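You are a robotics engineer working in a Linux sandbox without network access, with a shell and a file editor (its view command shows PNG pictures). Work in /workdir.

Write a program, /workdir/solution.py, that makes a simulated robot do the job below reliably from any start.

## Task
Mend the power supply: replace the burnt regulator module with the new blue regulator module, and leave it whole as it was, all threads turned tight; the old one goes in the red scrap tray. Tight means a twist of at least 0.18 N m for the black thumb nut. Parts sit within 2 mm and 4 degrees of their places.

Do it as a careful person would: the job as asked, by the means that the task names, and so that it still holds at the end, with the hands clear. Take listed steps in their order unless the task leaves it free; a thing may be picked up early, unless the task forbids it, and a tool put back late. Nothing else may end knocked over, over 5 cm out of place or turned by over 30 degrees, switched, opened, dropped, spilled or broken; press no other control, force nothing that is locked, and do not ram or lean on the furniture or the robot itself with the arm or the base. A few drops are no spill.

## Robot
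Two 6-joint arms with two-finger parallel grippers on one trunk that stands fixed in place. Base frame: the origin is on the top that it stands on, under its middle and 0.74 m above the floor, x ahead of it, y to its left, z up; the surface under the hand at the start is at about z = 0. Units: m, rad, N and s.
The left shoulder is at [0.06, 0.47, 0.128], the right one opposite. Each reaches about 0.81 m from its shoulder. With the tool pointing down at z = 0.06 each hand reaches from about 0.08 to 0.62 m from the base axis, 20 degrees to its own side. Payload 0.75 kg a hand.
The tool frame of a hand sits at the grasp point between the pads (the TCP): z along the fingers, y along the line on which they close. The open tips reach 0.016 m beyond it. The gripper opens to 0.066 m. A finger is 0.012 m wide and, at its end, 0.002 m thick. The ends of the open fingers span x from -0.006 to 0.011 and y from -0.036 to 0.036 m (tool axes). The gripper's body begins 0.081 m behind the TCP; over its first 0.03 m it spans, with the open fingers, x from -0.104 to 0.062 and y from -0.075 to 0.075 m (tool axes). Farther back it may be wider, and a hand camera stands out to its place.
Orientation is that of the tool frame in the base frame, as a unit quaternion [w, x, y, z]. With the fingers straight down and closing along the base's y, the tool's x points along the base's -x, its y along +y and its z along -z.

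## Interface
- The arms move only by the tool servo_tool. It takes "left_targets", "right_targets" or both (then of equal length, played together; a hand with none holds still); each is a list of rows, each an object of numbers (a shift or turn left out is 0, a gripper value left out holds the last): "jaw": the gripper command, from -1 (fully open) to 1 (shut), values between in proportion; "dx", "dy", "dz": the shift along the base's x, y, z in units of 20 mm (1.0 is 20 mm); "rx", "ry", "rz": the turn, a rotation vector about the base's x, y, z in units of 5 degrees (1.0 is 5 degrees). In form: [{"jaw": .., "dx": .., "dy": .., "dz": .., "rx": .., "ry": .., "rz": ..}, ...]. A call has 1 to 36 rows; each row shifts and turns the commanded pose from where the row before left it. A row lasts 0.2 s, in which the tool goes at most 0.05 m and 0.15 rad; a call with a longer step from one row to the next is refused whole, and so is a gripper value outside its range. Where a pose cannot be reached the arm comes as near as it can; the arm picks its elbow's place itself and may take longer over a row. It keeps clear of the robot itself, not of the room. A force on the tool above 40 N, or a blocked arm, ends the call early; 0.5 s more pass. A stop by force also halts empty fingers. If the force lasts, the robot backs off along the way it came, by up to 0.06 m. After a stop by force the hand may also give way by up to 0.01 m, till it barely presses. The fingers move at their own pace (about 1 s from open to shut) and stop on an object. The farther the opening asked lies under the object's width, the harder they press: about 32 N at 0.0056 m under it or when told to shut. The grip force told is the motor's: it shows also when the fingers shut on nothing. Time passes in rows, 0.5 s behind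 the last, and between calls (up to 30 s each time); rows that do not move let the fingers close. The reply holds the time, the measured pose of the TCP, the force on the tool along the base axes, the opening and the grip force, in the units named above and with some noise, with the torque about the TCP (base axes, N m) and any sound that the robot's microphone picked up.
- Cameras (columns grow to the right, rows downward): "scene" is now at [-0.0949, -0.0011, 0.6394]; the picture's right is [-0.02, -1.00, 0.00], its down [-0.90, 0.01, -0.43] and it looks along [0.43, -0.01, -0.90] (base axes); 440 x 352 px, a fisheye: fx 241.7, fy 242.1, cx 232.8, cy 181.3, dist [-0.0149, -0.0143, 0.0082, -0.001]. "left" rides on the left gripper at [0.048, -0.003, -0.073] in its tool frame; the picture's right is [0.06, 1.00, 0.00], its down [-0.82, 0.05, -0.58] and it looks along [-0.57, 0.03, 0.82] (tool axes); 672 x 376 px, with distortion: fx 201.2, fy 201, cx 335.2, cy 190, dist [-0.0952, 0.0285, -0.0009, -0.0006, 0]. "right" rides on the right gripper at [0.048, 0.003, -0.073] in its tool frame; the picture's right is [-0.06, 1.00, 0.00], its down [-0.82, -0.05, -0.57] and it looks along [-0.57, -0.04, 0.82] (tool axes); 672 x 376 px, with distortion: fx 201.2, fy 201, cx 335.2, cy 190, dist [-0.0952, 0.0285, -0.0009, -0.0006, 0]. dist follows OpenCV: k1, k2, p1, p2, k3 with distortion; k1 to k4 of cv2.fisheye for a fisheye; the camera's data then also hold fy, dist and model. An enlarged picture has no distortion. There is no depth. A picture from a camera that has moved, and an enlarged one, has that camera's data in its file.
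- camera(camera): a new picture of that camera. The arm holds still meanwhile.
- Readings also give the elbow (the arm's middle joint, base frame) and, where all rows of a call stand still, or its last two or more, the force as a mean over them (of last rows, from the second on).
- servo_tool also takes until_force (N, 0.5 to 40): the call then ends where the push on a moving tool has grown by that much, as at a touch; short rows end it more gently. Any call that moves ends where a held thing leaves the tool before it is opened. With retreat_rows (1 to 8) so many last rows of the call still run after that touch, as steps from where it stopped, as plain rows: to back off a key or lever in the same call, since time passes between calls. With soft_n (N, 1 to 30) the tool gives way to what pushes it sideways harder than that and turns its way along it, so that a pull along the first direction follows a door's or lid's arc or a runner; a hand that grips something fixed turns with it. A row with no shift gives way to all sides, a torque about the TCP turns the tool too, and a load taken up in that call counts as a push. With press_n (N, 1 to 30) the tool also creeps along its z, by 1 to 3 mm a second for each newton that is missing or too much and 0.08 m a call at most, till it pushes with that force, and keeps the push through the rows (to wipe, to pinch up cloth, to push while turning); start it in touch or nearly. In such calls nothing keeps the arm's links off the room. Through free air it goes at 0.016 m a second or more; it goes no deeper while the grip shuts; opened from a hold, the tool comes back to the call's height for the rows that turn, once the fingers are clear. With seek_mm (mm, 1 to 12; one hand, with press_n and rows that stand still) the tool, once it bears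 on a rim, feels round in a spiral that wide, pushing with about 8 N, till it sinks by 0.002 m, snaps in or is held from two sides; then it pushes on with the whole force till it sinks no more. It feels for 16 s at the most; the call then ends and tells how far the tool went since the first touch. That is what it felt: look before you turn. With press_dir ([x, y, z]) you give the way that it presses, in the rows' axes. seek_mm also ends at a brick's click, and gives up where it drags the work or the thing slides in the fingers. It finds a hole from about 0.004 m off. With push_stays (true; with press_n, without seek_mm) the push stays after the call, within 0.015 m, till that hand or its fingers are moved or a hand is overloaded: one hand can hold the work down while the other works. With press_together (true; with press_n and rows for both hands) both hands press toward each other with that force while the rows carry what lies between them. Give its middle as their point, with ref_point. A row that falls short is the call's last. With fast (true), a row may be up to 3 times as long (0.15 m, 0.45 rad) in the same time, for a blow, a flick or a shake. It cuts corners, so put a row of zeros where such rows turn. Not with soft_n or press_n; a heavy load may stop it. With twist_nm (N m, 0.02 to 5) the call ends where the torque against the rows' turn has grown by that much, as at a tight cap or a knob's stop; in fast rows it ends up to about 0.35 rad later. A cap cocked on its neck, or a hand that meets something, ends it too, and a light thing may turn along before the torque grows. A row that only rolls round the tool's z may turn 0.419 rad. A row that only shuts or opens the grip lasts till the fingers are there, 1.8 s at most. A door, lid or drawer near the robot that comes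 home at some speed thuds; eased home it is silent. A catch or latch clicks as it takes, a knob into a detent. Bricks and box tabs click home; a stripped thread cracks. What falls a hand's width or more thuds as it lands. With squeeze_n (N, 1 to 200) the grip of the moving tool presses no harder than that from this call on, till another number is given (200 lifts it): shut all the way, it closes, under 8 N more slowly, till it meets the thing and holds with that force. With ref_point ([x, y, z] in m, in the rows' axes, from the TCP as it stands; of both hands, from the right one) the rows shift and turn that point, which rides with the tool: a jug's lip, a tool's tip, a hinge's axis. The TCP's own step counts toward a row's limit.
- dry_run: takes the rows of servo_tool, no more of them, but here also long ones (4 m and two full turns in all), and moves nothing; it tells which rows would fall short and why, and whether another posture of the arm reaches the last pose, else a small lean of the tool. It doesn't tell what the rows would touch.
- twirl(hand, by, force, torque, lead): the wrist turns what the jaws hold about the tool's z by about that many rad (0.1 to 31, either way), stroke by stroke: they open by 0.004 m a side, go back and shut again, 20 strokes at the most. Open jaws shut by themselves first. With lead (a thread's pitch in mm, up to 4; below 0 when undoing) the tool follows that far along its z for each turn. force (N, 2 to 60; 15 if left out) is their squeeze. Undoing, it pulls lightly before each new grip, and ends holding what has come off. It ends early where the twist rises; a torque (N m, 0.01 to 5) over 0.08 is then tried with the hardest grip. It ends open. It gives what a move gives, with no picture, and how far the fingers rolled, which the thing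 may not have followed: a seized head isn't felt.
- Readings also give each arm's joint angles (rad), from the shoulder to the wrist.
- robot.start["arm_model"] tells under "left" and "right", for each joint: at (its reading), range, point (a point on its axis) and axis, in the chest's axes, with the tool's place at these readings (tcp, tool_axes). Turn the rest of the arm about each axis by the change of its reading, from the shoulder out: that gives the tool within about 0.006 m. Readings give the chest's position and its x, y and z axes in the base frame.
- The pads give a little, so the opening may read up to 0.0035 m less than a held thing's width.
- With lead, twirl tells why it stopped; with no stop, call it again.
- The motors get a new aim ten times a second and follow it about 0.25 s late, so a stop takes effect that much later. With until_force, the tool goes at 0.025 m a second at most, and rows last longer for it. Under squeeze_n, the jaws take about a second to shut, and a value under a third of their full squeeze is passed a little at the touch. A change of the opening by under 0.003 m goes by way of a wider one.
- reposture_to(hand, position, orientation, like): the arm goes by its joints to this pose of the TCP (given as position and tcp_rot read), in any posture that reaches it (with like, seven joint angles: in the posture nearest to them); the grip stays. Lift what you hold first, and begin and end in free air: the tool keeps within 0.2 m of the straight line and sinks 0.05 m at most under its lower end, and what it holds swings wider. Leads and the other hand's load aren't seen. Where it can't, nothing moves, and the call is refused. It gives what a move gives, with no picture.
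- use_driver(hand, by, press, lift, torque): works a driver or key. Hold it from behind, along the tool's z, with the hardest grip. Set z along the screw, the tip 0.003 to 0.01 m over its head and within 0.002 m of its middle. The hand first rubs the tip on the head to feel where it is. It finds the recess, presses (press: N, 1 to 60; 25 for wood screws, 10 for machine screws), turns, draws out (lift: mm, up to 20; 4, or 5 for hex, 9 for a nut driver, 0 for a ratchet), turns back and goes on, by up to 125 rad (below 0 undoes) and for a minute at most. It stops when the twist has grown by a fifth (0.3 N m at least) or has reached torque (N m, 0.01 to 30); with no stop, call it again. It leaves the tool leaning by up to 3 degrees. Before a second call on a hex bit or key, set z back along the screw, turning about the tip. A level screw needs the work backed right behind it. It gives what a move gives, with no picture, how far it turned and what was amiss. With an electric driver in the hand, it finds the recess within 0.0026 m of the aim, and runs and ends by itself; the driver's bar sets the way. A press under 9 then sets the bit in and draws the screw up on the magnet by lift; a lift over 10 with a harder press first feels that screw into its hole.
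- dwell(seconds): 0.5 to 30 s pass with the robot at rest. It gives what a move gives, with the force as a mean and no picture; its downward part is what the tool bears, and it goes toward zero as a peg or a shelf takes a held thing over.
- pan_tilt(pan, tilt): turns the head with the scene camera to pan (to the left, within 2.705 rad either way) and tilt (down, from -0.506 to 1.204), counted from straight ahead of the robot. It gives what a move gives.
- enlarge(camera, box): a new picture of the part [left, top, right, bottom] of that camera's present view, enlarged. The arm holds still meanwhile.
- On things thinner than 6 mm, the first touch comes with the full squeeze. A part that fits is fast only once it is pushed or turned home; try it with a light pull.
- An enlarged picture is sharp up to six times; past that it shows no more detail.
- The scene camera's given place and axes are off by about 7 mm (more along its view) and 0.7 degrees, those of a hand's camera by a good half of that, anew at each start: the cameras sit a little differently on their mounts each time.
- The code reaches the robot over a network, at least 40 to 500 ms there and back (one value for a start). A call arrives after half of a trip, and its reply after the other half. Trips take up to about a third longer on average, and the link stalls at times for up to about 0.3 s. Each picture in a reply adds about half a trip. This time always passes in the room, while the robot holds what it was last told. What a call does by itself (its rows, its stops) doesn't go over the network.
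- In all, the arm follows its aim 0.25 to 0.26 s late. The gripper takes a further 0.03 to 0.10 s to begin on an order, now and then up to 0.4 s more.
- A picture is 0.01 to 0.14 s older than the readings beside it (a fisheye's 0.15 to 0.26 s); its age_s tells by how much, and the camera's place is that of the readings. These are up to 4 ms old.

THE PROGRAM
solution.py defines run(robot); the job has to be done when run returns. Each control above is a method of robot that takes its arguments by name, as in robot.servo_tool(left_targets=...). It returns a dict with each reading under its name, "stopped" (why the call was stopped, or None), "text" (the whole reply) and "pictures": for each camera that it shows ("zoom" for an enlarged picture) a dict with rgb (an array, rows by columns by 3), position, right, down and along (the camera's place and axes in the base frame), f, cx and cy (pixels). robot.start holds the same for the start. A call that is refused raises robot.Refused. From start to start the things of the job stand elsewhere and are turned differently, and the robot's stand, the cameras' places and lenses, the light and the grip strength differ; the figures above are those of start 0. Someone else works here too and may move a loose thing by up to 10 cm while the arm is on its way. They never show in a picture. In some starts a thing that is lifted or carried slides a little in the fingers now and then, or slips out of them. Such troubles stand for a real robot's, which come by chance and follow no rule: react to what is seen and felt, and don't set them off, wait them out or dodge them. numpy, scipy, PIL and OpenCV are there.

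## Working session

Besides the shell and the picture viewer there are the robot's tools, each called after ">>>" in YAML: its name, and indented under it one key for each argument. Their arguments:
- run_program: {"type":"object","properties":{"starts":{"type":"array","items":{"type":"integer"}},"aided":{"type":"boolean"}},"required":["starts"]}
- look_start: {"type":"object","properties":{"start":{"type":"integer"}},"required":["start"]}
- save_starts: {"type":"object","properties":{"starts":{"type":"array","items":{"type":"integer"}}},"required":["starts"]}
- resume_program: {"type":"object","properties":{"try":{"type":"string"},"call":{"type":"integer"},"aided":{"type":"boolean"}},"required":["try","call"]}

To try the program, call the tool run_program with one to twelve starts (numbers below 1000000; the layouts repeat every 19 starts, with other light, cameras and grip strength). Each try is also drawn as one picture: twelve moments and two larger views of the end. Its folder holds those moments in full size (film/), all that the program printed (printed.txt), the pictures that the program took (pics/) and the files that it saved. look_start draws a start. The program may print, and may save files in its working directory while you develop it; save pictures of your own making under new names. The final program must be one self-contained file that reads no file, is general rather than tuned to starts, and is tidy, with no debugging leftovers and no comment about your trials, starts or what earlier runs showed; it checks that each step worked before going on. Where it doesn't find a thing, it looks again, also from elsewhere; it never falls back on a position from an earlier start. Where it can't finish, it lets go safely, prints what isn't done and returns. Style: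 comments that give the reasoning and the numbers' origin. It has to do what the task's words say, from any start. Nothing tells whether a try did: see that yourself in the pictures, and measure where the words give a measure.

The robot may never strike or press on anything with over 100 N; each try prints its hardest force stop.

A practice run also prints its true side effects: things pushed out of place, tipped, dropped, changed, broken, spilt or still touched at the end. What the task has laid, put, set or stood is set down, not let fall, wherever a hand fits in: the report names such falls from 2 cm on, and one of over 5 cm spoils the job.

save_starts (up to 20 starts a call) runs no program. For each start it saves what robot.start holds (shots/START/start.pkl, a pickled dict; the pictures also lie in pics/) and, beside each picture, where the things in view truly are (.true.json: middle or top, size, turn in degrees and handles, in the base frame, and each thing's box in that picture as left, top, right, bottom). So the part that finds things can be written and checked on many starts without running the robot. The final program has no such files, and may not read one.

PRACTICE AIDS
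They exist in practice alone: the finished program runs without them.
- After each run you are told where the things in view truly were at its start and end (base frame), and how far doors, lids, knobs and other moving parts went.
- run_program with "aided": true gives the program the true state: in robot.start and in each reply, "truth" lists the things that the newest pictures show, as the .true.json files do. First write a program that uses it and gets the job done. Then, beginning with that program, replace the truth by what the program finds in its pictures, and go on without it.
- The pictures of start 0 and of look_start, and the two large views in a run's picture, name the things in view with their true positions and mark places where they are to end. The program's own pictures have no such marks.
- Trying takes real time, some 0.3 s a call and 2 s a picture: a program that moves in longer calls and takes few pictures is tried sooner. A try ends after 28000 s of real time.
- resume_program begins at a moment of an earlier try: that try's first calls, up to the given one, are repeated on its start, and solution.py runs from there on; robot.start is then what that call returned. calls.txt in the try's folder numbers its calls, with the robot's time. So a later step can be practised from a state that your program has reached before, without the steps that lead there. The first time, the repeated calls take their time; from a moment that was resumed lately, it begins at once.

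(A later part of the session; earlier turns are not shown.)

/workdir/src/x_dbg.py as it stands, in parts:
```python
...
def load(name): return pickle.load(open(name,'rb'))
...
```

```bash
cd /workdir && cat src/a_geometry.py src/b_vision.py src/c_parts.py
```

```text
import itertools

import cv2
import numpy as np
from scipy.optimize import least_squares
from scipy.spatial.transform import Rotation

MM = 1e-3
DEG = np.pi / 180


class Trouble(Exception):
    """A step that could not be done or confirmed."""


# ---------------------------------------------------------------- geometry

def turn(vector):
    return cv2.Rodrigues(np.asarray(vector, float))[0]


def turn_vector(frame):
    return Rotation.from_matrix(frame[:3, :3]).as_rotvec()


def frame(position=(0, 0, 0), axes=np.eye(3)):
    result = np.eye(4)
    result[:3, :3], result[:3, 3] = axes, position
    return result


def shift(x=0.0, y=0.0, z=0.0):
    return frame((x, y, z))


def spin(x=0.0, y=0.0, z=0.0):
    return frame(axes=turn((x, y, z)))


def nudge(six):
    return frame(six[:3], turn(six[3:]))


def inverse(pose):
    return frame(-pose[:3, :3].T @ pose[:3, 3], pose[:3, :3].T)


def place(pose, points):
    return np.asarray(points, float) @ pose[:3, :3].T + pose[:3, 3]


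def gap(start, end):
    """Shift and turn from one pose to another, in the base's axes."""
    return np.r_[end[:3, 3] - start[:3, 3], turn_vector(end[:3, :3] @ start[:3, :3].T)]


def between(start, end, part):
    step = gap(start, end) * part
    return frame(start[:3, 3] + step[:3], turn(step[3:]) @ start[:3, :3])


def heading(pose):
    return np.arctan2(pose[1, 0], pose[0, 0])


def standing(x, y, yaw, z=0.0):
    return shift(x, y, z) @ spin(z=yaw)


def square(columns):
    """The rotation nearest to three axes that were rounded."""
    u, _, v = np.linalg.svd(np.array(columns, float).T)
    return u @ v


def unit(vector):
    return vector / (np.linalg.norm(vector, axis=-1, keepdims=True) + 1e-12)


def norm(vector):
    return np.linalg.norm(vector, axis=-1)


DOWN = spin(y=np.pi)  # fingers straight down, closing along y


class Chain:
    """The six moving joints of an arm, from robot.start["arm_model"]."""

    MOVING = [0, 1, 3, 4, 5, 6]

    def __init__(self, model, chest):
        self.at = np.array(model["at"])[self.MOVING]
        self.low, self.high = np.array(model["range"])[self.MOVING].T
        self.points = place(chest, np.array(model["point"])[self.MOVING])
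        self.axes = unit(np.array(model["axis"])[self.MOVING] @ chest[:3, :3].T)
        self.tool = chest @ frame(model["tcp"], square(model["tool_axes"]))

    def links(self, joints):
        """The tool's pose and every joint's point and axis."""
        axes, offset, points, ways = np.eye(3), np.zeros(3), [], []
        for point, axis, angle in zip(self.points, self.axes, joints - self.at):
            points.append(axes @ point + offset)
            ways.append(axes @ axis)
            axes = axes @ turn(axis * angle)
            offset = points[-1] - axes @ point
        return frame(offset, axes) @ self.tool, np.array(points), np.array(ways)

    def pose(self, joints):
        return self.links(joints)[0]

    def jacobian(self, joints):
        pose, points, ways = self.links(joints)
        return pose, np.vstack([np.cross(ways, pose[:3, 3] - points).T, ways.T])

    def solve(self, goal, joints):
        """Joint angles for a pose, by Newton steps from a posture; None if there are none."""
        for _ in range(30):
            pose, jacobian = self.jacobian(joints)
            error = gap(pose, goal)
            if np.abs(error).max() < 1e-6:
                return joints
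            step = np.linalg.solve(jacobian.T @ jacobian + 1e-7 * np.eye(6), jacobian.T @ error)
            joints = joints + step * min(1.0, 0.5 / np.abs(step).max())
        return None


# ---------------------------------------------------------------- pictures

def camera_pose(picture):
    return frame(picture["position"], square([picture[k] for k in ("right", "down", "along")]))


def tone(rgb):
    """Log colours: a step in them does not depend on how bright the light is."""
    return np.log(rgb.astype(np.float32) + 12)


class View:
    """An enlarged (so undistorted) picture and the pose of its camera."""

    def __init__(self, picture, pose, tool=None, joints=None, opening=None):
        self.rgb, self.f = picture["rgb"], picture["f"]
        self.centre = np.array([picture["cx"], picture["cy"]])
        self.pose, self.tool, self.joints, self.opening = pose, tool, joints, opening
        self.eye = pose[:3, 3]

    def project(self, points):
        local = (np.asarray(points) - self.eye) @ self.pose[:3, :3]
        return self.f * local[..., :2] / np.maximum(local[..., 2:], 1e-3) + self.centre

    def shows(self, pixels):
        return ((pixels > 3) & (pixels < np.array(self.rgb.shape[1::-1]) - 4)).all(-1)

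    def on_level(self, pixel, z):
        """Where the ray through a pixel meets the level z."""
        ray = self.pose[:3, :3] @ np.r_[(pixel - self.centre) / self.f, 1]
        return self.eye + ray * (z - self.eye[2]) / ray[2]

    def flatten(self, plane, half, cell, image=None):
        """The picture as it lies on the x-y plane of a frame: columns along x, rows along y."""
        x, y = np.meshgrid(*(np.arange(-round(h / cell), round(h / cell) + 1) * cell for h in half))
        pixels = self.project(place(plane, np.dstack([x, y, 0 * x]))).astype(np.float32)
        image = self.rgb if image is None else image
        blur = 0.4 * cell * self.f / norm(plane[:3, 3] - self.eye)
        if blur > 0.5:
            image = cv2.GaussianBlur(image, (0, 0), blur)
        return cv2.remap(image, pixels[..., 0], pixels[..., 1], cv2.INTER_LINEAR)


# A model of a thing's edges is an array with a row for each sample: its point, the edge's
# direction, the direction to the inner side, and the step in log colour towards that side
# (zeros: any step).
DARKER, LIGHTER, ANY = (-1, -1, -1), (1, 1, 1), (0, 0, 0)


def edge(start, end, inward, step=ANY, spacing=2 * MM):
    start, end = np.array(start, float), np.array(end, float)
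    length = norm(end - start)
    count = max(1, round(length / spacing))
    trim = min(0.6 * MM / length, 0.2)  # corners are blurred
    parts = trim + (1 - 2 * trim) * (np.arange(count) + 0.5) / count
    rest = np.tile([*unit(end - start), *inward, *step], (count, 1))
    return np.c_[start + parts[:, None] * (end - start), rest]


def outline(corners, step=ANY, spacing=2 * MM):
    corners = np.array(corners, float)
    middle = corners.mean(0)
    return np.vstack([edge(a, b, unit(middle - (a + b) / 2), step, spacing)
                      for a, b in zip(corners, np.roll(corners, -1, 0))])


def rectangle(x0, x1, y0, y1, z):
    return np.array([[x0, y0, z], [x1, y0, z], [x1, y1, z], [x0, y1, z]])


def ring(centre, radius, step=ANY, count=24):
    angles = np.arange(count) * 2 * np.pi / count
    out = np.c_[np.cos(angles), np.sin(angles), 0 * angles]
    return np.c_[centre + radius * out, np.cross([0, 0, 1], out), -out, np.tile(step, (count, 1))]


def moved(pose, edges):
    axes = pose[:3, :3].T
    return np.c_[place(pose, edges[:, :3]), edges[:, 3:6] @ axes, edges[:, 6:9] @ axes, edges[:, 9:]]


def find_steps(view, image, edges, reach):
    """Colour steps across each sample (given in the base frame), within reach pixels of it."""
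    pixels = view.project(edges[:, :3])
    along = unit(view.project(edges[:, :3] + 1e-4 * edges[:, 3:6]) - pixels)
    across = np.c_[-along[:, 1], along[:, 0]]
    inward = view.project(edges[:, :3] + 1e-4 * edges[:, 6:9]) - pixels
    across *= np.where((inward * across).sum(1) < 0, -1, 1)[:, None]
    stride = max(1.0, reach / 10)
    count = int(np.ceil(reach / stride)) + 2
    offsets = np.arange(-count, count + 1) * stride
    profile = 0
    for side in (-1.5, 0, 1.5):
        grid = pixels[:, None] + offsets[:, None] * across[:, None] + side * stride * along[:, None]
        grid = grid.astype(np.float32)
        profile += cv2.remap(image, grid[..., 0], grid[..., 1], cv2.INTER_LINEAR,
                             borderMode=cv2.BORDER_REPLICATE) / 3
    slope = profile[:, 2:] - profile[:, :-2]
    wanted = edges[:, 9:]
    score = np.where(wanted.any(1)[:, None], np.einsum("nkc,nc->nk", slope, unit(wanted)), norm(slope))
    before, at, after = score[:, :-2], score[:, 1:-1], score[:, 2:]
    peak = (at >= before) & (at > after) & (at > 0.04) & view.shows(pixels)[:, None]
    where = offsets[2:-2] + stride * 0.5 * (before - after) / np.minimum(before - 2 * at + after, -1e-6)
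    return pixels, across, np.where(peak, where, 0), np.where(peak, np.minimum(at / 0.25, 1), 0)


class Fit:
    """A thing's pose, found by drawing its model's edges onto the colour steps in pictures.

    model(view, pose) gives the edges that should show. The search narrows through the given
    reaches (m); leeway (m and rad, in the thing's axes) ties the pose softly to the guess.
    """

    def __init__(self, views, guess, model, reaches, leeway=(0.02,) * 3 + (0.2,) * 3):
        pose, tie = guess, np.diag(1 / np.square(leeway))
        for reach in reaches:
            found = []
            for view in views:
                edges = model(view, pose)
                if len(edges):
                    span = max(2.5, reach * view.f / norm(place(pose, edges[:, :3].mean(0)) - view.eye))
                    image = cv2.GaussianBlur(tone(view.rgb), (0, 0), max(0.7, span / 10))
                    found.append((view, edges, span, *find_steps(view, image, moved(pose, edges), span)))
            for narrowing in (1.5, 2.5, 4, 5):
                self.stiffness, pull = np.zeros((6, 6)), np.zeros(6)
                self.matched = self.expected = 0
                for view, edges, span, pixels, across, where, strength in found:
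                    width = max(0.6, span / narrowing)
                    local = (place(pose, edges[:, :3]) - view.eye) @ view.pose[:3, :3]
                    now = view.f * local[:, :2] / local[:, 2:] + view.centre
                    misses = where - ((now - pixels) * across).sum(1)[:, None]
                    weights = strength / (1 + (misses / width) ** 2) ** 2
                    best = np.arange(len(edges)), weights.argmax(1)
                    miss, weight = misses[best], weights[best]
                    slope = view.f / local[:, 2:] * np.c_[across, -(across * local[:, :2]).sum(1) / local[:, 2]]
                    slope = slope @ view.pose[:3, :3].T @ pose[:3, :3]
                    slope = np.c_[slope, np.cross(edges[:, :3], slope)] / width
                    self.stiffness += slope.T @ (slope * weight[:, None])
                    pull += slope.T @ (weight * miss) / width
                    self.matched += int(((np.abs(miss) < 1.6 * width) & (weight > 0.1)).sum())
                    self.expected += int(view.shows(pixels).sum())
                back = inverse(pose) @ guess
                pull += tie @ np.r_[back[:3, 3], turn_vector(back)]
                pose = pose @ nudge(np.linalg.solve(self.stiffness + tie, pull))
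        self.pose, self.views = pose, views
        self.share = self.matched / max(self.expected, 1)


def finger_edges(opening):
    """The outline of both fingertips in the tool frame, as measured in the hand's pictures."""
    edges = []
    for side in (-1, 1):
        near, far, far_back, outer, outer_back = (
            (x * MM, side * (opening / 2 + y * MM), z * MM) for x, y, z in
            ((8.4, 0, 16.4), (-1.4, -0.13, 16.1), (-8.9, 1.96, -5), (8.3, 1.5, 16.85), (12.7, 11.15, -5)))
        edges += [edge(near, far, (0, side, 0), DARKER, 0.8 * MM),
                  edge(far, far_back, (0, side, 0), DARKER, 1.5 * MM),
                  edge(near, outer, (0, 0, -1), DARKER, 0.5 * MM),
                  edge(outer, outer_back, (0, 0, -1), DARKER, 1.5 * MM)]
    return np.vstack(edges)


def finger_corners(opening, side):
    """Corners of a hull round one finger (mm), from its tip back to the gripper's body."""
    corners = [(x, y, 17) for x in (-2, 9) for y in (-0.3, 2)]
    corners += [(x, y, z) for z, xs, ys in ((-5, (-9.5, 13.5), (1, 12)), (-45, (-22, 22), (4, 32)))
                for x in xs for y in ys]
    return (np.array(corners) * MM + (0, opening / 2, 0)) * (1, side, 1)


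def behind_fingers(view, points):
    """Which points (base frame) a finger hides, or nearly hides, from a hand's camera."""
    if view.tool is None:
        return np.zeros(len(points), bool)
    mask = np.zeros(view.rgb.shape[:2], np.uint8)
    for side in (-1, 1):
        corners = view.project(place(view.tool, finger_corners(view.opening, side)))
        cv2.fillConvexPoly(mask, cv2.convexHull(np.clip(corners, -9000, 9000).astype(np.int32)), 1)
    mask = cv2.dilate(mask, np.ones((9, 9), np.uint8))
    column, row = np.clip(view.project(points), 0, np.array(mask.shape[::-1]) - 1).astype(int).T
    return mask[row, column] > 0


# ---------------------------------------------------------------- the parts

# The supply's frame lies on the table under its middle, x along its length.
COVER_TOP = 73 * MM
STUD_X = 58 * MM
VENT_CENTRES = [(8 * MM * i, y) for i in range(-6, 7) for y in (-32 * MM, 32 * MM)]
VENTS = np.vstack([outline(rectangle(x - 2 * MM, x + 2 * MM, y - 10 * MM, y + 10 * MM, COVER_TOP), DARKER, 4 * MM)
                   for x, y in VENT_CENTRES])


def cover_edges(view, pose):
    return VENTS[~behind_fingers(view, place(pose, VENTS[:, :3]))]


def find_cover(view, guess):
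    """The cover's pose by its two rows of vents, from a guess within 3 cm and 12 degrees."""
    pattern = np.zeros((91, 117), np.float32)
    for x, y in np.round(np.array(VENT_CENTRES) / MM).astype(int):
        pattern[35 + y:56 + y, 56 + x:61 + x] = 1
    best = (-1, None)
    for yaw in np.arange(-12, 13, 3) * DEG:
        plane = guess @ spin(z=yaw) @ shift(z=COVER_TOP)
        grey = tone(view.flatten(plane, (0.1, 0.085), MM)).mean(2)
        dents = cv2.morphologyEx(grey, cv2.MORPH_BLACKHAT, np.ones((1, 9), np.uint8))
        dents = np.where(dents < 0.7, np.minimum(dents, 0.2), 0).astype(np.float32)
        _, score, _, (x, y) = cv2.minMaxLoc(cv2.matchTemplate(dents, pattern, cv2.TM_CCOEFF_NORMED))
        if score > best[0]:
            best = (score, plane @ shift((x - 42) * MM, (y - 40) * MM, -COVER_TOP))
    fit = Fit([view], best[1], cover_edges, (3 * MM, 2 * MM, MM))
    for _ in range(2):  # the pattern repeats, so try its neighbours too
        fit = max((Fit([view], fit.pose @ shift(k * 8 * MM), cover_edges, (MM, 0.5 * MM)) for k in (0, -1, 1)),
                  key=lambda f: 2 * f.matched - f.expected)
    return fit if fit.share > 0.85 and fit.matched > 120 else None
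```

```bash
cd /workdir && cat src/d_arm.py src/x_dbg.py src/x_cal.py src/x_e8.py dev.py build.sh mont.py
```

```text
# ---------------------------------------------------------------- the arm

FULL_OPENING = 66 * MM
# Friction lets each joint rest anywhere in a band round its command. These are the leads (rad)
# that a command needs to turn each joint down and up, as measured; the arm refines them as it goes.
LEADS = np.array([[-3, -24, -18, -3, -4, -3], [3, 8, 0, 3, 6, 3]]) * 1e-3
BAND = np.array([8, 40, 22, 8, 13, 8]) * 1e-3  # enough to cross each band
STILL = {"dx": 0.0}


class Arm:
    """One arm and its camera. Poses are true ones: the joints' zero errors are allowed for."""

    def __init__(self, robot, side):
        start = robot.start
        self.robot, self.side = robot, side
        self.chain = Chain(start["arm_model"][side], frame(start["chest position"], square(start["chest axes"])))
        self.lens = start["pictures"][side]
        self.zero = np.zeros(6)
        self.note(start)
        self.told_mount = self.mount = inverse(self.chain.pose(self.reading)) @ camera_pose(self.lens)
        self.leads = LEADS.copy()
        self.forget_command()
        self.sightings = []

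    def note(self, reply):
        """Take in a reply. The tool's pose is read more finely than the joints are."""
        self.reply = reply
        w, x, y, z = reply[self.side + "_tcp_rot"]
        pose = frame(reply[self.side + "_position"], Rotation.from_quat([x, y, z, w]).as_matrix())
        coarse = np.array(reply[self.side + "_joint angles"])[Chain.MOVING]
        fine = self.chain.solve(pose, coarse)
        self.reading = coarse if fine is None else fine
        self.opening = reply[self.side + "_gripper_width"]
        self.grip_force = reply[self.side + "_grasp_force"]
        self.force = np.array(reply[self.side + "_wrist_force"])
        self.torque = np.array(reply[self.side + "_wrist_torque"])
        return reply

    @property
    def joints(self):
        return self.reading + self.zero

    @property
    def pose(self):
        return self.chain.pose(self.joints)

    def posture(self, pose, margin=0.04):
        """Elbow-up joint angles for a pose, or None if it is out of comfortable reach."""
        out = pose[:3, 3] - 0.2 * pose[:3, 2] - self.chain.points[1]
        if norm(out) > 0.598:  # the wrist, 0.2 m behind the TCP, gets 0.606 m from the shoulder
            return None
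        waist = np.arctan2(out[1], out[0]) * self.chain.axes[0, 2]
        seed = np.array([waist, 0.2, 1.3, 0, 1.6, 0])
        seed[5] = turn_vector(inverse(self.chain.pose(seed)) @ pose)[2] * self.roll_sign
        joints = self.chain.solve(pose, seed)
        if joints is None:
            return None
        joints[5] = (joints[5] + np.pi) % (2 * np.pi) - np.pi
        reading = joints - self.zero
        inside = ((reading > self.chain.low + margin) & (reading < self.chain.high - margin)).all()
        return joints if inside and joints[4] > 0.3 else None

    # ---- moving

    def rows(self, commands):
        """servo_tool's rows for a series of joint commands."""
        rows, last = [], self.chain.pose(self.command)
        for self.command in commands:
            pose = self.chain.pose(self.command)
            step = gap(last, pose)
            count = int(max(norm(step[:3]) / 0.048, norm(step[3:]) / 0.145)) + 1
            values = np.r_[step[:3] / 0.02, step[3:] / (5 * DEG)] / count
            rows += [dict(zip(("dx", "dy", "dz", "rx", "ry", "rz"), map(float, values))) for _ in range(count)]
            last = pose
        return rows

    def play(self, rows, **options):
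        """Run rows; returns why they were stopped, or None."""
        for first in range(0, len(rows), 36):
            reply = self.note(self.robot.servo_tool(**{self.side + "_targets": rows[first:first + 36]}, **options))
            if reply["stopped"]:
                self.forget_command()
                return reply["stopped"]
        return None

    def forget_command(self):
        """After a stop or a feeling move the command lies about where the arm is."""
        self.command, self.way = self.reading, np.zeros(6)

    def commands(self, path):
        """Commands that lead each joint by its friction, so that it follows a joint path."""
        commands, anchor = [], self.joints
        for joints in path:
            moving = np.abs(joints - anchor) > 1.5e-3
            self.way = np.where(moving, np.sign(joints - anchor), self.way)
            anchor = np.where(moving, joints, anchor)
            commands.append(joints - self.zero + self.lead())
        return commands

    def follow(self, path, **options):
        before = self.reading
        stopped = self.play(self.rows(self.commands(path)), **options)
        if not stopped and not options:
            self.learn(0.7 * ((self.reading - before) * self.way > 0.03))
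        return stopped

    def lead(self):
        return np.where(self.way > 0, self.leads[1], np.where(self.way < 0, self.leads[0], 0))

    def learn(self, gain):
        change = gain * (self.command - self.reading - self.lead())
        self.leads += change * np.array([self.way < 0, self.way > 0])

    def line(self, goal, stride=0.02, start=None):
        """The joint path of a straight move, in strides of that length (m) for each row."""
        joints = self.joints if start is None else start
        origin = self.chain.pose(joints)
        step = gap(origin, goal)
        count = int(max(norm(step[:3]) / stride, norm(step[3:]) / min(0.12, 8 * stride))) + 1
        path = []
        for k in range(1, count + 1):
            joints = self.chain.solve(between(origin, goal, k / count), joints)
            if joints is None:
                raise Trouble("a pose on the way is out of reach")
            path.append(joints)
        return path

    def swing(self, goal, start=None):
        """The joint path to a posture, straight in the joints and eased at both ends."""
        start = self.joints if start is None else start
        step = gap(self.chain.pose(start), self.chain.pose(goal))
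        count = int(1.3 * max(norm(step[:3]) / 0.04, norm(step[3:]) / 0.14, np.abs(goal - start).max() / 0.14)) + 2
        parts = np.arange(1, count + 1) / count
        parts = 0.5 * parts + 0.25 * (1 - np.cos(np.pi * parts))
        return [start + part * (goal - start) for part in parts]

    def move(self, goal, stride=0.02, **options):
        return self.follow(self.line(goal, stride), **options)

    def settle(self, goal, way=(0, 0, -1), within=0.4 * MM, tries=8):
        """Bring the tool exactly to a pose near by, ready to go on in the given direction.

        Each try takes the commands back across the friction bands and forward again, so every
        joint comes to rest on a known side of its band and follows corrections one to one.
        """
        target = self.chain.solve(goal, self.joints)
        if target is None:
            raise Trouble("a pose is out of reach")
        way = unit(np.array(way, float))
        rates = np.linalg.solve(self.chain.jacobian(target)[1], np.r_[way, 0, 0, 0])
        wanted = np.where(np.abs(rates) > 0.15, np.sign(rates), np.where(self.way < 0, -1, 1))
        for attempt in range(tries):
            error = gap(self.pose, goal)
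            along = error[:3] @ way
            if (norm(error[:3] - along * way) < within * (1 + attempt / 8) and abs(along) < 3 * within
                    and norm(error[3:]) < 0.6 * DEG and (self.way == wanted).all()):
                break
            self.way = wanted
            command = target - self.zero + self.lead()
            if self.play(self.rows([command - part * wanted * BAND for part in (1, 1, 0.6, 0.3, 0.15, 0.05, 0, 0)])):
                break
            self.learn(0.8 if attempt == 0 else 0.5)  # each try scatters by 0.4 mm
        return norm(np.cross(gap(self.pose, goal)[:3], way))

    def roll_rows(self, angle, stride=0.4):
        """Rows that turn the last joint alone, by an angle about the tool's z."""
        pose = self.chain.pose(self.command)
        count = int(abs(angle) / stride) + 1
        step = pose[:3, 2] * angle / count / (5 * DEG)
        self.command = self.command + np.r_[np.zeros(5), angle * self.roll_sign]
        self.way = np.r_[self.way[:5], np.sign(angle * self.roll_sign)]
        return [dict(zip(("rx", "ry", "rz"), map(float, step))) for _ in range(count)]

    @property
    def roll_sign(self):
        return np.sign(self.chain.axes[5] @ self.chain.tool[:3, 2])

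    def jaws(self, opening, **options):
        self.play([{"jaw": float(np.clip(1 - 2 * opening / FULL_OPENING, -1, 1))}], **options)
        return self.opening

    # ---- seeing

    def look(self, points=None, margin=0.01):
        """An enlarged picture that takes in some points and a margin (m) round them."""
        lens = self.lens
        size = np.array(lens["rgb"].shape[1::-1])
        low, high = np.zeros(2), size
        if points is not None:
            local = place(inverse(self.pose @ self.mount), points)
            matrix = np.array([[lens["f"], 0, lens["cx"]], [0, lens["fy"], lens["cy"]], [0, 0, 1]])
            pixels = cv2.projectPoints(local, np.zeros(3), np.zeros(3), matrix, np.array(lens["dist"], float))[0][:, 0]
            pad = margin * lens["f"] / local[:, 2].mean()
            half = np.maximum(np.ptp(pixels, axis=0) / 2 + pad, size / 12)  # sharp up to six times
            half = np.minimum(half, size / 2)
            middle = np.clip((pixels.min(0) + pixels.max(0)) / 2, half, size - half)
            low, high = middle - half, middle + half
        picture = self.robot.enlarge(camera=self.side, box=[int(v) for v in (*low, *high)])["pictures"]["zoom"]
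        reading = self.chain.solve(camera_pose(picture) @ inverse(self.told_mount), self.reading)
        if reading is not None:
            self.reading = reading
        return View(picture, self.pose @ self.mount, self.pose, self.reading, self.opening)

    # ---- calibrating

    def sight_fingers(self):
        """Find the camera's true place on the hand from the two fingertips."""
        edges = finger_edges(self.opening)
        view = self.look(place(self.pose, edges[:, :3]), 8 * MM)
        fit = Fit([view], view.tool, lambda *_: edges, np.array([7, 5, 3, 1.5, 0.6, 0.3]) * MM,
                  (5 * MM,) * 3 + (0.2 * DEG,) * 3)
        if fit.share > 0.75:
            self.sight(fit, None)
        return fit

    def sight(self, fit, name):
        """Keep a fit of a thing that stands on the table (or of the fingers) for calibrate."""
        spread = np.linalg.inv(fit.stiffness + np.eye(6)) + np.diag(np.square([0.15 * MM] * 3 + [0.08 * DEG] * 3))
        view = fit.views[0]
        self.sightings.append((name, view.joints, inverse(view.pose) @ fit.pose,
                               np.linalg.cholesky(np.linalg.inv(spread)).T))

    def calibrate(self):
        """Solve for the joints' zeros and the camera's mount; returns the poses of the things seen."""
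        starts = {name: self.chain.pose(joints + self.zero) @ self.mount @ seen
                  for name, joints, seen, _ in self.sightings if name}
        names = list(starts)

        def misses(x):
            mount = self.told_mount @ nudge(x[6:12])
            things = dict(zip(names, x[12:].reshape(-1, 3)))
            # Expected errors, from the robot's description: 2 degrees a joint, 4 mm and 0.4 degrees at the camera.
            result = [x[:6] / (2 * DEG), x[6:9] / (4 * MM), x[9:12] / (0.4 * DEG)]
            for name, joints, seen, weight in self.sightings:
                model = inverse(self.chain.pose(joints + x[:6])) @ standing(*things[name]) if name else np.eye(4)
                miss = inverse(mount @ seen) @ model
                result.append(weight @ np.r_[miss[:3, 3], turn_vector(miss)])
            return np.concatenate(result)

        error = inverse(self.told_mount) @ self.mount
        x = np.r_[self.zero, error[:3, 3], turn_vector(error),
                  np.ravel([(*starts[n][:2, 3], heading(starts[n])) for n in names])]
        x = least_squares(misses, x, x_scale=0.01, max_nfev=8).x
        solution = least_squares(misses, x, x_scale=0.01, loss="cauchy", f_scale=3, max_nfev=8)
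        x = solution.x
        self.zero, self.mount = x[:6], self.told_mount @ nudge(x[6:12])
        self.misfit = solution.fun[12:].reshape(-1, 6)
        return {name: standing(*values) for name, values in zip(names, x[12:].reshape(-1, 3))}


import pickle, os, time
from PIL import Image
np.set_printoptions(precision=2, suppress=True, linewidth=170)
def truth(r,name): return [t for t in r['truth'] if t['name']==name and 'centre' in t]
def save(name,obj): pickle.dump(obj,open(name,'wb'))
def load(name): return pickle.load(open(name,'rb'))
def six(T): return np.r_[T[:3,3]/MM,turn_vector(T)/DEG]
def mmdeg(g): return np.r_[g[:3]/MM,g[3:]/DEG]
def said(r): return [l for l in r['text'].split('\n') if not l.startswith(('left_','right_','chest','head','t:','left joints','right joints'))]
def show(a,tag='',goal=None):
    print(tag,'t',a.reply['t'],'p',a.pose[:3,3]/MM,'' if goal is None else 'err %s'%mmdeg(gap(goal,a.pose)),'F',a.force,'M',a.torque,'w',a.opening,a.grip_force,a.reply['stopped'] or '',said(a.reply) or '')
def draw(view,T,E,scale=1,col=(0,255,0),im=None):
    if im is None: im=cv2.resize(view.rgb,None,fx=scale,fy=scale,interpolation=cv2.INTER_CUBIC)
    for u in view.project(place(T,E[:,:3])):
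        if np.abs(u).max()<5000: cv2.circle(im,tuple(int(round(x)) for x in ((u+.5)*scale-.5)*16),12,col,-1,cv2.LINE_AA,4)
    return im
def keep(a,name,**extra):
    save(name,dict(arm={k:v for k,v in a.__dict__.items() if k not in('robot','chain','reply')},chain=a.chain.__dict__,**extra))
def restore(robot,name,side='left'):
    d=load(name); a=Arm.__new__(Arm); a.__dict__.update(d['arm']); a.robot=robot
    a.chain=Chain.__new__(Chain); a.chain.__dict__.update(d['chain'])
    if robot: 
        a.reply=robot.start
        if side+'_position' in robot.start: a.note(robot.start)
    return a,d
def vd(v): return dict(v.__dict__)
def dv(d):
    v=View.__new__(View); v.__dict__.update(d); return v
def go(L,T):
    q=L.posture(T)
    if q is None: return False
    L.follow(L.swing(q)); return True
def calib(robot):
    L=Arm(robot,'left')
    c=truth(robot.start,'power supply cover')[0]; C=standing(*c['centre'][:2],c['yaw']*DEG)
    out=unit(np.r_[C[:2,3]-L.chain.points[1,:2],0]); a0=np.arctan2(out[1],out[0])
    pts=rectangle(-.055,.055,-.045,.045,COVER_TOP)
    for i,(yaw,lx,ly) in enumerate([(0,0,-.2),(0,.4,-.2),(0,-.4,-.2),(0,0,-.6),(1.3,0,-.1),(-1.3,0,-.1)]):
        T=standing(*C[:2,3],a0,COVER_TOP)@spin(lx,ly)@spin(z=yaw)@DOWN@shift(.005,0,-.09)
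        if not go(L,T): print('skip'); continue
        L.play([STILL]*2)
        if i==0:
            f=L.sight_fingers(); print('fingers',f.share,six(inverse(f.views[0].tool)@f.pose)); L.calibrate()
        v=L.look(place(C,pts),.02 if i<2 else .008); f=find_cover(v,C)
        if f is None: print('no cover'); continue
        L.sight(f,'s'); e=mmdeg(gap(C,f.pose)); C=L.calibrate()['s']
        0 and print(i,f.matched,f.expected,e,'zero',L.zero/DEG,'mount',six(inverse(L.told_mount)@L.mount))
    print(np.abs(L.misfit).max())
    return L,C,a0
def down_pose(L,x,y,z,roll=0):
    T=standing(x,y,np.arctan2(y-.47,x-.06),z)@DOWN
    q=L.posture(T); return T@spin(z=roll-(q[5]-L.zero[5])*L.roll_sign*0) if roll==0 else T@spin(z=roll-(q[5]-L.zero[5])*L.roll_sign)
def carry(L,T,h=.16):
    A=L.pose.copy(); A[2,3]=max(h,A[2,3]); B=T.copy(); B[2,3]=max(h,B[2,3])
    p=L.line(A); p+=L.swing(L.posture(B),p[-1]); p+=L.line(T,start=p[-1]); L.follow(p); show(L,'carry',T)
def u(L): print('   u',(L.command-L.reading)*1e3,L.way)
def run(robot):
    L,d=restore(robot,'/workdir/runs/009_start8/s2.pkl'); L.leads=LEADS.copy(); C=d['C'];T=d['T']
    for k,spot in enumerate([(.12,.30),(.12,.34)]):
        if k:
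            N=C@shift(-STUD_X); T=down_pose(L,*N[:2,3],.092,2.85); L.jaws(.036); carry(L,shift(z=.02)@T); L.settle(shift(z=.015)@T); L.move(T,.005)
            for i in range(9):
                L.settle(T); L.jaws(0,squeeze_n=25); L.play(L.roll_rows(-5.7)); L.jaws(.034); L.play(L.roll_rows(5.7)); T=shift(z=.0008)@T
            L.settle(T)
        L.jaws(0,squeeze_n=15); L.move(shift(z=.02)@L.pose,.004); show(L,'up',shift(z=.02)@T)
        G=down_pose(L,*spot,.0195); carry(L,shift(z=.015)@G); L.settle(shift(z=.008)@G); u(L)
        if k: L.move(shift(z=-.006)@G,.003,until_force=3); 
        else: L.move(shift(z=-.002)@G,.003)
        show(L,'set',G); L.play([STILL]*3); show(L,'still',G)
        L.look(place(G,rectangle(-.02,.02,-.02,.02,.012)))
        L.jaws(.036); L.move(shift(z=.03)@G); L.settle(shift(z=.02)@G,tries=1); show(L,'again',shift(z=.02)@G); u(L)
    V=[]
    T=C@shift(z=.096)@DOWN
    if L.posture(T) is None or abs(L.posture(T)[5])>1.6: T=T@spin(z=np.pi)
    L.jaws(.04); carry(L,shift(z=.09)@T); V.append(vd(L.look(place(C,rectangle(-.08,.08,-.055,.055,.073)))))
    L.move(shift(z=.03)@T); L.settle(shift(z=.025)@T); V.append(vd(L.look(place(C,rectangle(-.08,.08,-.055,.055,.073)))))
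    L.move(T,.005); show(L,'handle',T); L.jaws(0,squeeze_n=200); show(L,'shut',T); V.append(vd(L.look(place(C,rectangle(-.08,.08,-.055,.055,.073)))))
    for z in(.015,.04,.09):
        L.move(shift(z=z)@T,.004 if z<.05 else .01); show(L,'lift',shift(z=z)@T)
        H=L.pose@inverse(T)@C; v=L.look(place(H,rectangle(-.08,.08,-.055,.055,.073))); f=find_cover(v,H); print(f and six(inverse(H)@f.pose)); V.append(vd(v))
    G=standing(.09,.16,0,0)@shift(z=.088)@DOWN
    carry(L,shift(z=.02)@G,.19); L.settle(shift(z=.01)@G); L.move(shift(z=-.002)@G,.003); show(L,'cover down',G); L.jaws(.04); L.move(shift(z=.08)@G)
    keep(L,'s4.pkl',C=C,a0=d['a0'],V=V)
    T=standing(*C[:2,3],d['a0'],.14)@DOWN; carry(L,T); L.look(place(C,rectangle(-.08,.08,-.055,.055,.03)))
    robot.enlarge(camera='scene',box=[160,190,260,290])
import glob
for f in sorted(glob.glob('/workdir/src/[a-w]_*.py'))+['/workdir/src/x_dbg.py']: exec(compile(open(f).read(),f,'exec'))
def grid(ims,out='m',cols=3,scale=1):
    h=max(i.shape[0] for i in ims);w=max(i.shape[1] for i in ims);rows=(len(ims)+cols-1)//cols
    W=np.zeros((h*rows,w*cols,3),np.uint8)
    for j,i in enumerate(ims):
        if i.ndim==2: i=np.dstack([i]*3)
        W[j//cols*h:j//cols*h+i.shape[0],j%cols*w:j%cols*w+i.shape[1]]=i
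    if scale!=1: W=cv2.resize(W,None,fx=scale,fy=scale,interpolation=cv2.INTER_AREA if scale<1 else cv2.INTER_CUBIC)
    Image.fromarray(W).save('/workdir/v/'+out+'.png')
def gam(im,g=.55): return (255*(im/255.)**g).astype(np.uint8)
#!/bin/bash
cd /workdir; cat src/[a-w]_*.py "$@" > solution.py; python3 -c "import ast;ast.parse(open('solution.py').read())"
import sys
from PIL import Image, ImageDraw
def mont(files,out,cols=3,scale=1.0):
    ims=[Image.open(f).convert('RGB') for f in files]
    w=int(max(i.width for i in ims)*scale);h=int(max(i.height for i in ims)*scale)
    rows=(len(ims)+cols-1)//cols
    W=Image.new('RGB',(w*cols,h*rows))
    for j,(im,f) in enumerate(zip(ims,files)):
        im=im.resize((int(im.width*scale),int(im.height*scale)),Image.LANCZOS)
        ImageDraw.Draw(im).text((2,2),f.split('/')[-1],fill=(255,255,0))
        W.paste(im,((j%cols)*w,(j//cols)*h))
    W.save(out)
if __name__=='__main__':
    mont(sys.argv[4:],sys.argv[1],int(sys.argv[2]),float(sys.argv[3]))
```

```bash
cd /workdir && ls runs/011_start8 runs/011_start8/pics && cat runs/011_start8/printed.txt | cut -c1-330 | tail -32; ls shots/8 shots/8/pics
```

```text
runs/011_start8:
calls.txt
film
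film.png
pics
printed.txt
s4.pkl
solution.py

runs/011_start8/pics:
113_zoom.json
113_zoom.png
124_zoom.json
124_zoom.png
213_zoom.json
213_zoom.png
220_zoom.json
220_zoom.png
224_zoom.json
224_zoom.png
227_zoom.json
227_zoom.png
229_zoom.json
229_zoom.png
232_zoom.json
232_zoom.png
234_zoom.json
234_zoom.png
245_zoom.json
245_zoom.png
246_zoom.json
246_zoom.png
up t 169.7 p [334.01   5.92 127.33] err [ 0.79 -0.49  7.33  1.01 -0.32 -0.13] F [-1.6  3.2 -3.4] M [-0.14 -0.09  0.  ] w 0.0239 13.3  
carry t 175.5 p [146.84 248.35 196.71] err [ 26.84 -51.65 162.21   0.09   0.7  -20.69] F [-0.5 -0.1 -3.4] M [-0.04 -0.11  0.  ] w 0.0238 16.4 stopped in row 26 (left hand): the arm was blocked (upper arm on something outside); the commanded pose is now the measured one ['the left upper arm leant on something, up to 38 N', 'harde
   u [-8.3  34.9   2.93  7.93 -8.7   3.25] [ 1.  1.  1.  1. -1.  1.]
set t 184.6 p [120.2  299.33  20.3 ] err [ 0.2  -0.67  0.8  -0.38 -0.1  -0.  ] F [ 1.5  3.1 14.9] M [0.23 0.08 0.  ] w 0.0234 15.6  ['hardest press of base, trunk or arm so far: 39 N', 'stops so far: 1']
still t 185.9 p [120.2  299.22  20.09] err [ 0.2  -0.78  0.59 -0.45 -0.19 -0.  ] F [ 0.9  2.6 14.5] M [0.17 0.07 0.05] w 0.0233 15.1  ['hardest press of base, trunk or arm so far: 39 N', 'stops so far: 1']
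again t 191.0 p [121.7  298.52  34.79] err [ 1.7  -1.48 -4.71  0.    0.27  0.93] F [-0.2 -1.   2.8] M [ 0.08 -0.02  0.  ] w 0.0363 0.1  ['hardest press of base, trunk or arm so far: 39 N', 'stops so far: 2']
   u [ 1.16  9.73  2.3   2.24  8.52 -0.77] [ 1.  1.  1.  1. -1.  1.]
carry t 193.2 p [120.51 301.93  46.01] err [-192.97  181.21  -65.99    0.2    -0.09  143.87] F [-0.9 -1.5  1.3] M [ 0.17  0.02 -0.02] w 0.0363 0.0 stopped in row 3 (left hand): the arm was blocked (upper arm on something outside); the commanded pose is now the measured one ['the left upper arm leant on something, up to 46 N', 'h
up t 358.0 p [313.17 120.41 108.07] err [ -0.31  -0.31 -11.13   0.61   0.54  -0.05] F [-1.   2.6 -2.3] M [-0.08 -0.12 -0.02] w 0.0243 16.5  ['hardest press of base, trunk or arm so far: 45 N', 'stops so far: 3']
carry t 363.1 p [173.12 265.32 182.22] err [ 53.12 -74.68 147.72   0.49   0.58 -47.73] F [-1.2  2.2 -1.8] M [ 0.14  0.   -0.01] w 0.0243 15.8 stopped in row 23 (left hand): the arm was blocked (upper arm on something outside); the commanded pose is now the measured one ['the left upper arm leant on something, up to 42 N', 'harde
   u [0. 0. 0. 0. 0. 0.] [0. 0. 0. 0. 0. 0.]
set t 365.4 p [166.06 280.15 138.7 ] err [ 46.06 -59.85 119.2    2.04   1.65 -35.86] F [-0.9  0.5 -1.5] M [-0.1  -0.02  0.02] w 0.0243 16.2 stopped in row 1 (left hand): the force on the tool changed by as much as was asked; the commanded pose now lies on the row's line, as far along as the tool got ['the left upper arm leant on
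still t 366.8 p [166.16 280.05 138.9 ] err [ 46.16 -59.95 119.4    2.04   1.65 -35.95] F [-1.8  2.3 -1.3] M [-0.15 -0.06  0.01] w 0.0243 15.9  ['hardest press of base, trunk or arm so far: 47 N', 'stops so far: 5']
again t 371.0 p [151.57 314.5   80.5 ] err [ 31.57 -25.5   41.     5.53   2.17 -17.67] F [ 0.2  0.8 -3.6] M [-0.14 -0.09 -0.02] w 0.0362 0.0 stopped in row 3 (left hand): the arm was blocked (upper arm on something outside); the commanded pose is now the measured one ['the left upper arm leant on something, up to 48 N', 'hardest
   u [0. 0. 0. 0. 0. 0.] [0. 0. 0. 0. 0. 0.]
carry t 373.8 p [151.23 308.85 103.43] err [-172.12  245.28  -82.57    6.85    3.46   -6.91] F [ 0.5 -3.3  0.7] M [0.11 0.   0.  ] w 0.0402 0.0 stopped in row 4 (left hand): the arm was blocked (upper arm on something outside); the commanded pose is now the measured one ['the left upper arm leant on something, up to 47 N', 'hard
handle t 384.5 p [322.84  64.16  95.26] err [-0.51  0.59 -0.74 -0.06 -0.02 -0.52] F [ 0.  -1.2  2.5] M [ 0.11  0.04 -0.02] w 0.0402 0.1  ['hardest press of base, trunk or arm so far: 47 N', 'stops so far: 8']
shut t 385.8 p [322.73  64.27  94.85] err [-0.62  0.7  -1.15 -0.07  0.15 -0.6 ] F [-1.  -0.2  5.2] M [ 0.12 -0.05 -0.02] w 0.0132 32.7  ['hardest press of base, trunk or arm so far: 47 N', 'stops so far: 8']
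lift t 387.9 p [322.9   64.76 102.4 ] err [-0.45  1.19 -8.6   0.41  0.31  0.18] F [-1.   1.4 -6. ] M [-0.17 -0.07  0.  ] w 0.0132 32.8  ['hardest press of base, trunk or arm so far: 47 N', 'stops so far: 8']
[-0.08 -0.09  0.83 -0.19  0.26  0.28]
lift t 390.8 p [320.18  65.41 122.78] err [ -3.17   1.84 -13.22   1.27   1.05   0.16] F [ 0.5  0.3 -5.3] M [-0.08 -0.14  0.  ] w 0.0132 33.9  ['hardest press of base, trunk or arm so far: 47 N', 'stops so far: 8']
[-0.23  0.16  0.77  0.01  0.31  0.13]
lift t 393.4 p [320.93  63.17 176.94] err [-2.42 -0.4  -9.06  0.98  0.7  -0.48] F [ 0.7 -0.8 -5.7] M [-0.13 -0.05  0.01] w 0.0132 32.7  ['hardest press of base, trunk or arm so far: 47 N', 'stops so far: 8']
[ 0.15  0.57  1.04 -0.    0.21  0.24]
carry t 399.5 p [ 88.97 158.58 110.72] err [-1.03 -1.42  2.72  0.99 -1.18 -0.62] F [ 0.6 -0.1  0.9] M [0.11 0.   0.02] w 0.0132 33.1  ['hardest press of base, trunk or arm so far: 47 N', 'stops so far: 8']
cover down t 410.6 p [ 88.36 159.7   87.05] err [-1.64 -0.3  -0.95  0.1  -0.14  0.47] F [ 2.1 -0.1 10.2] M [ 0.23  0.21 -0.01] w 0.0132 32.7  ['hardest press of base, trunk or arm so far: 47 N', 'stops so far: 8']
carry t 418.2 p [318.42  60.22 140.04] err [-4.93 -3.35  0.04 -1.4   0.43 -0.19] F [ 0.4 -1.2  3. ] M [0.13 0.02 0.  ] w 0.0405 0.1  ['hardest press of base, trunk or arm so far: 47 N', 'stops so far: 8']
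shots/8:
pics
start.pkl

shots/8/pics:
000_left.json
000_left.png
000_left.true.json
000_right.json
000_right.png
000_right.true.json
000_scene.json
000_scene.png
000_scene.true.json
```

View /workdir/runs/011_start8/pics/245_zoom.png

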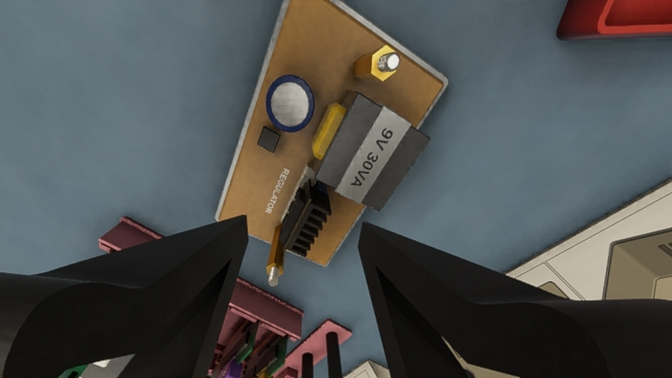

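View /workdir/start0/pics/000_scene.png

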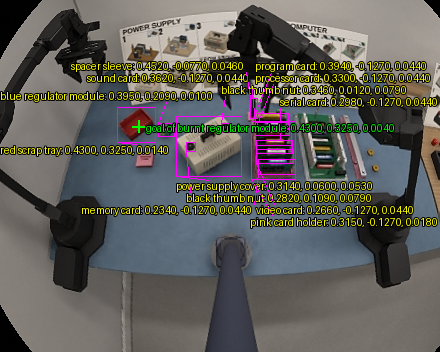

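View /workdir/runs/011_start8/film.png

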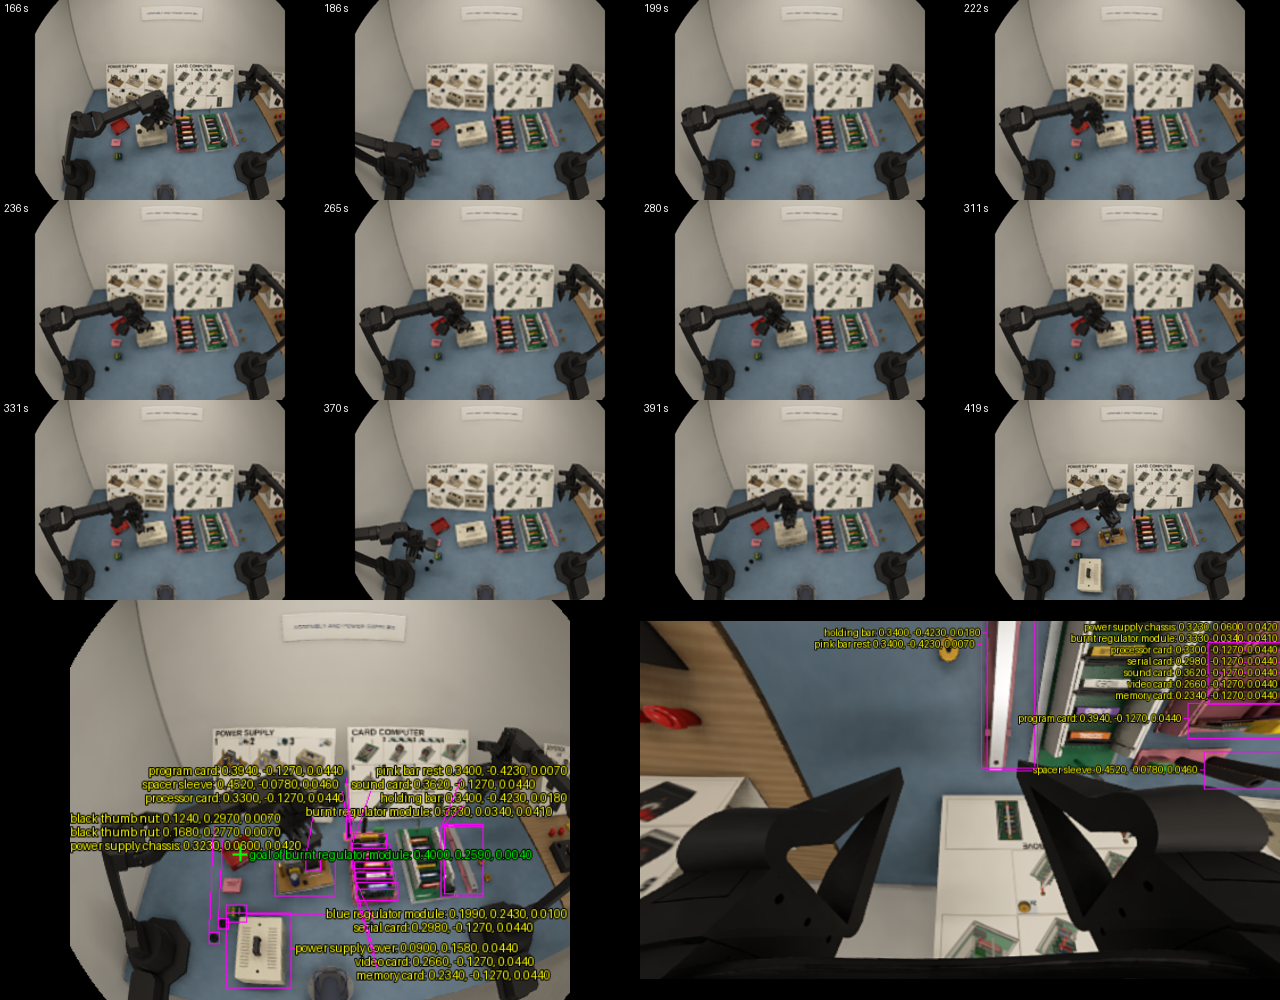

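```bash
cd /workdir && python3 - <<'E'
import pickle,json
s=pickle.load(open('shots/8/start.pkl','rb'))
print(s.keys())
print(json.dumps(s['arm_model']['left']))
print({k:(v if k!='rgb' else v.shape) for k,v in s['pictures']['scene'].items()})
for t in json.load(open('shots/8/pics/000_scene.true.json')): print(t)
E
ls runs/011_start8/film
```

```text
dict_keys(['stopped', 'text', 't', 'left_position', 'left_tcp_rot', 'left_wrist_force', 'left_wrist_torque', 'left_gripper_width', 'left_grasp_force', 'left_joint angles', 'left_elbow', 'right_position', 'right_tcp_rot', 'right_wrist_force', 'right_wrist_torque', 'right_gripper_width', 'right_grasp_force', 'right_joint angles', 'right_elbow', 'chest position', 'chest axes', 'head pan, tilt', 'pictures', 'arm_model'])
{"at": [0.45029, 0.03718, 0.0, 1.46136, -0.0007, 1.65597, 0.44907], "range": [[-3.05433, 3.05433], [-1.81514, 1.22173], [0.0, 0.0], [0.03491, 3.10669], [-3.05433, 3.05433], [-1.8326, 2.19911], [-3.05433, 3.05433]], "point": [[0.06, 0.47, -0.048], [0.06, 0.47, 0.0], [0.06, 0.47, 0.0], [0.1236, 0.4392, 0.2976], [0.3032, 0.3524, 0.312], [0.393, 0.309, 0.3193], [0.3918, 0.3097, 0.2145]], "axis": [[0.0, 0.0, -1.0], [0.4353, 0.9003, 0.0], [0.0, 0.0, 0.0], [0.4353, 0.9003, 0.0], [-0.898, 0.4341, -0.0722], [0.4352, 0.9003, 0.0007], [0.0113, -0.0063, 0.9999]], "slides": [false, false, false, false, false, false, false], "tcp": [0.3908, 0.3103, 0.1195], "tool_axes": [[-0.9999, 0.0003, 0.0105], [0.0004, 1.0, 0.0063], [-0.0105, 0.0063, -0.9999]]}
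{'position': array([-0.0729, -0.0045,  0.6654]), 'right': array([-0.0515, -0.9987,  0.    ]), 'down': array([-0.7051,  0.0364, -0.7082]), 'along': array([ 0.7072, -0.0365, -0.7061]), 'f': 241.7, 'cx': 232.8, 'cy': 181.3, 'fy': 242.1, 'dist': array([-0.0149, -0.0143,  0.0082, -0.001 ]), 'model': 'fisheye', 'age_s': 0.216, 'rgb': (352, 440, 3)}
time_s
things
00_166s.png
01_186s.png
02_199s.png
03_222s.png
04_236s.png
05_265s.png
06_280s.png
07_311s.png
08_331s.png
09_370s.png
10_391s.png
11_419s.png
```

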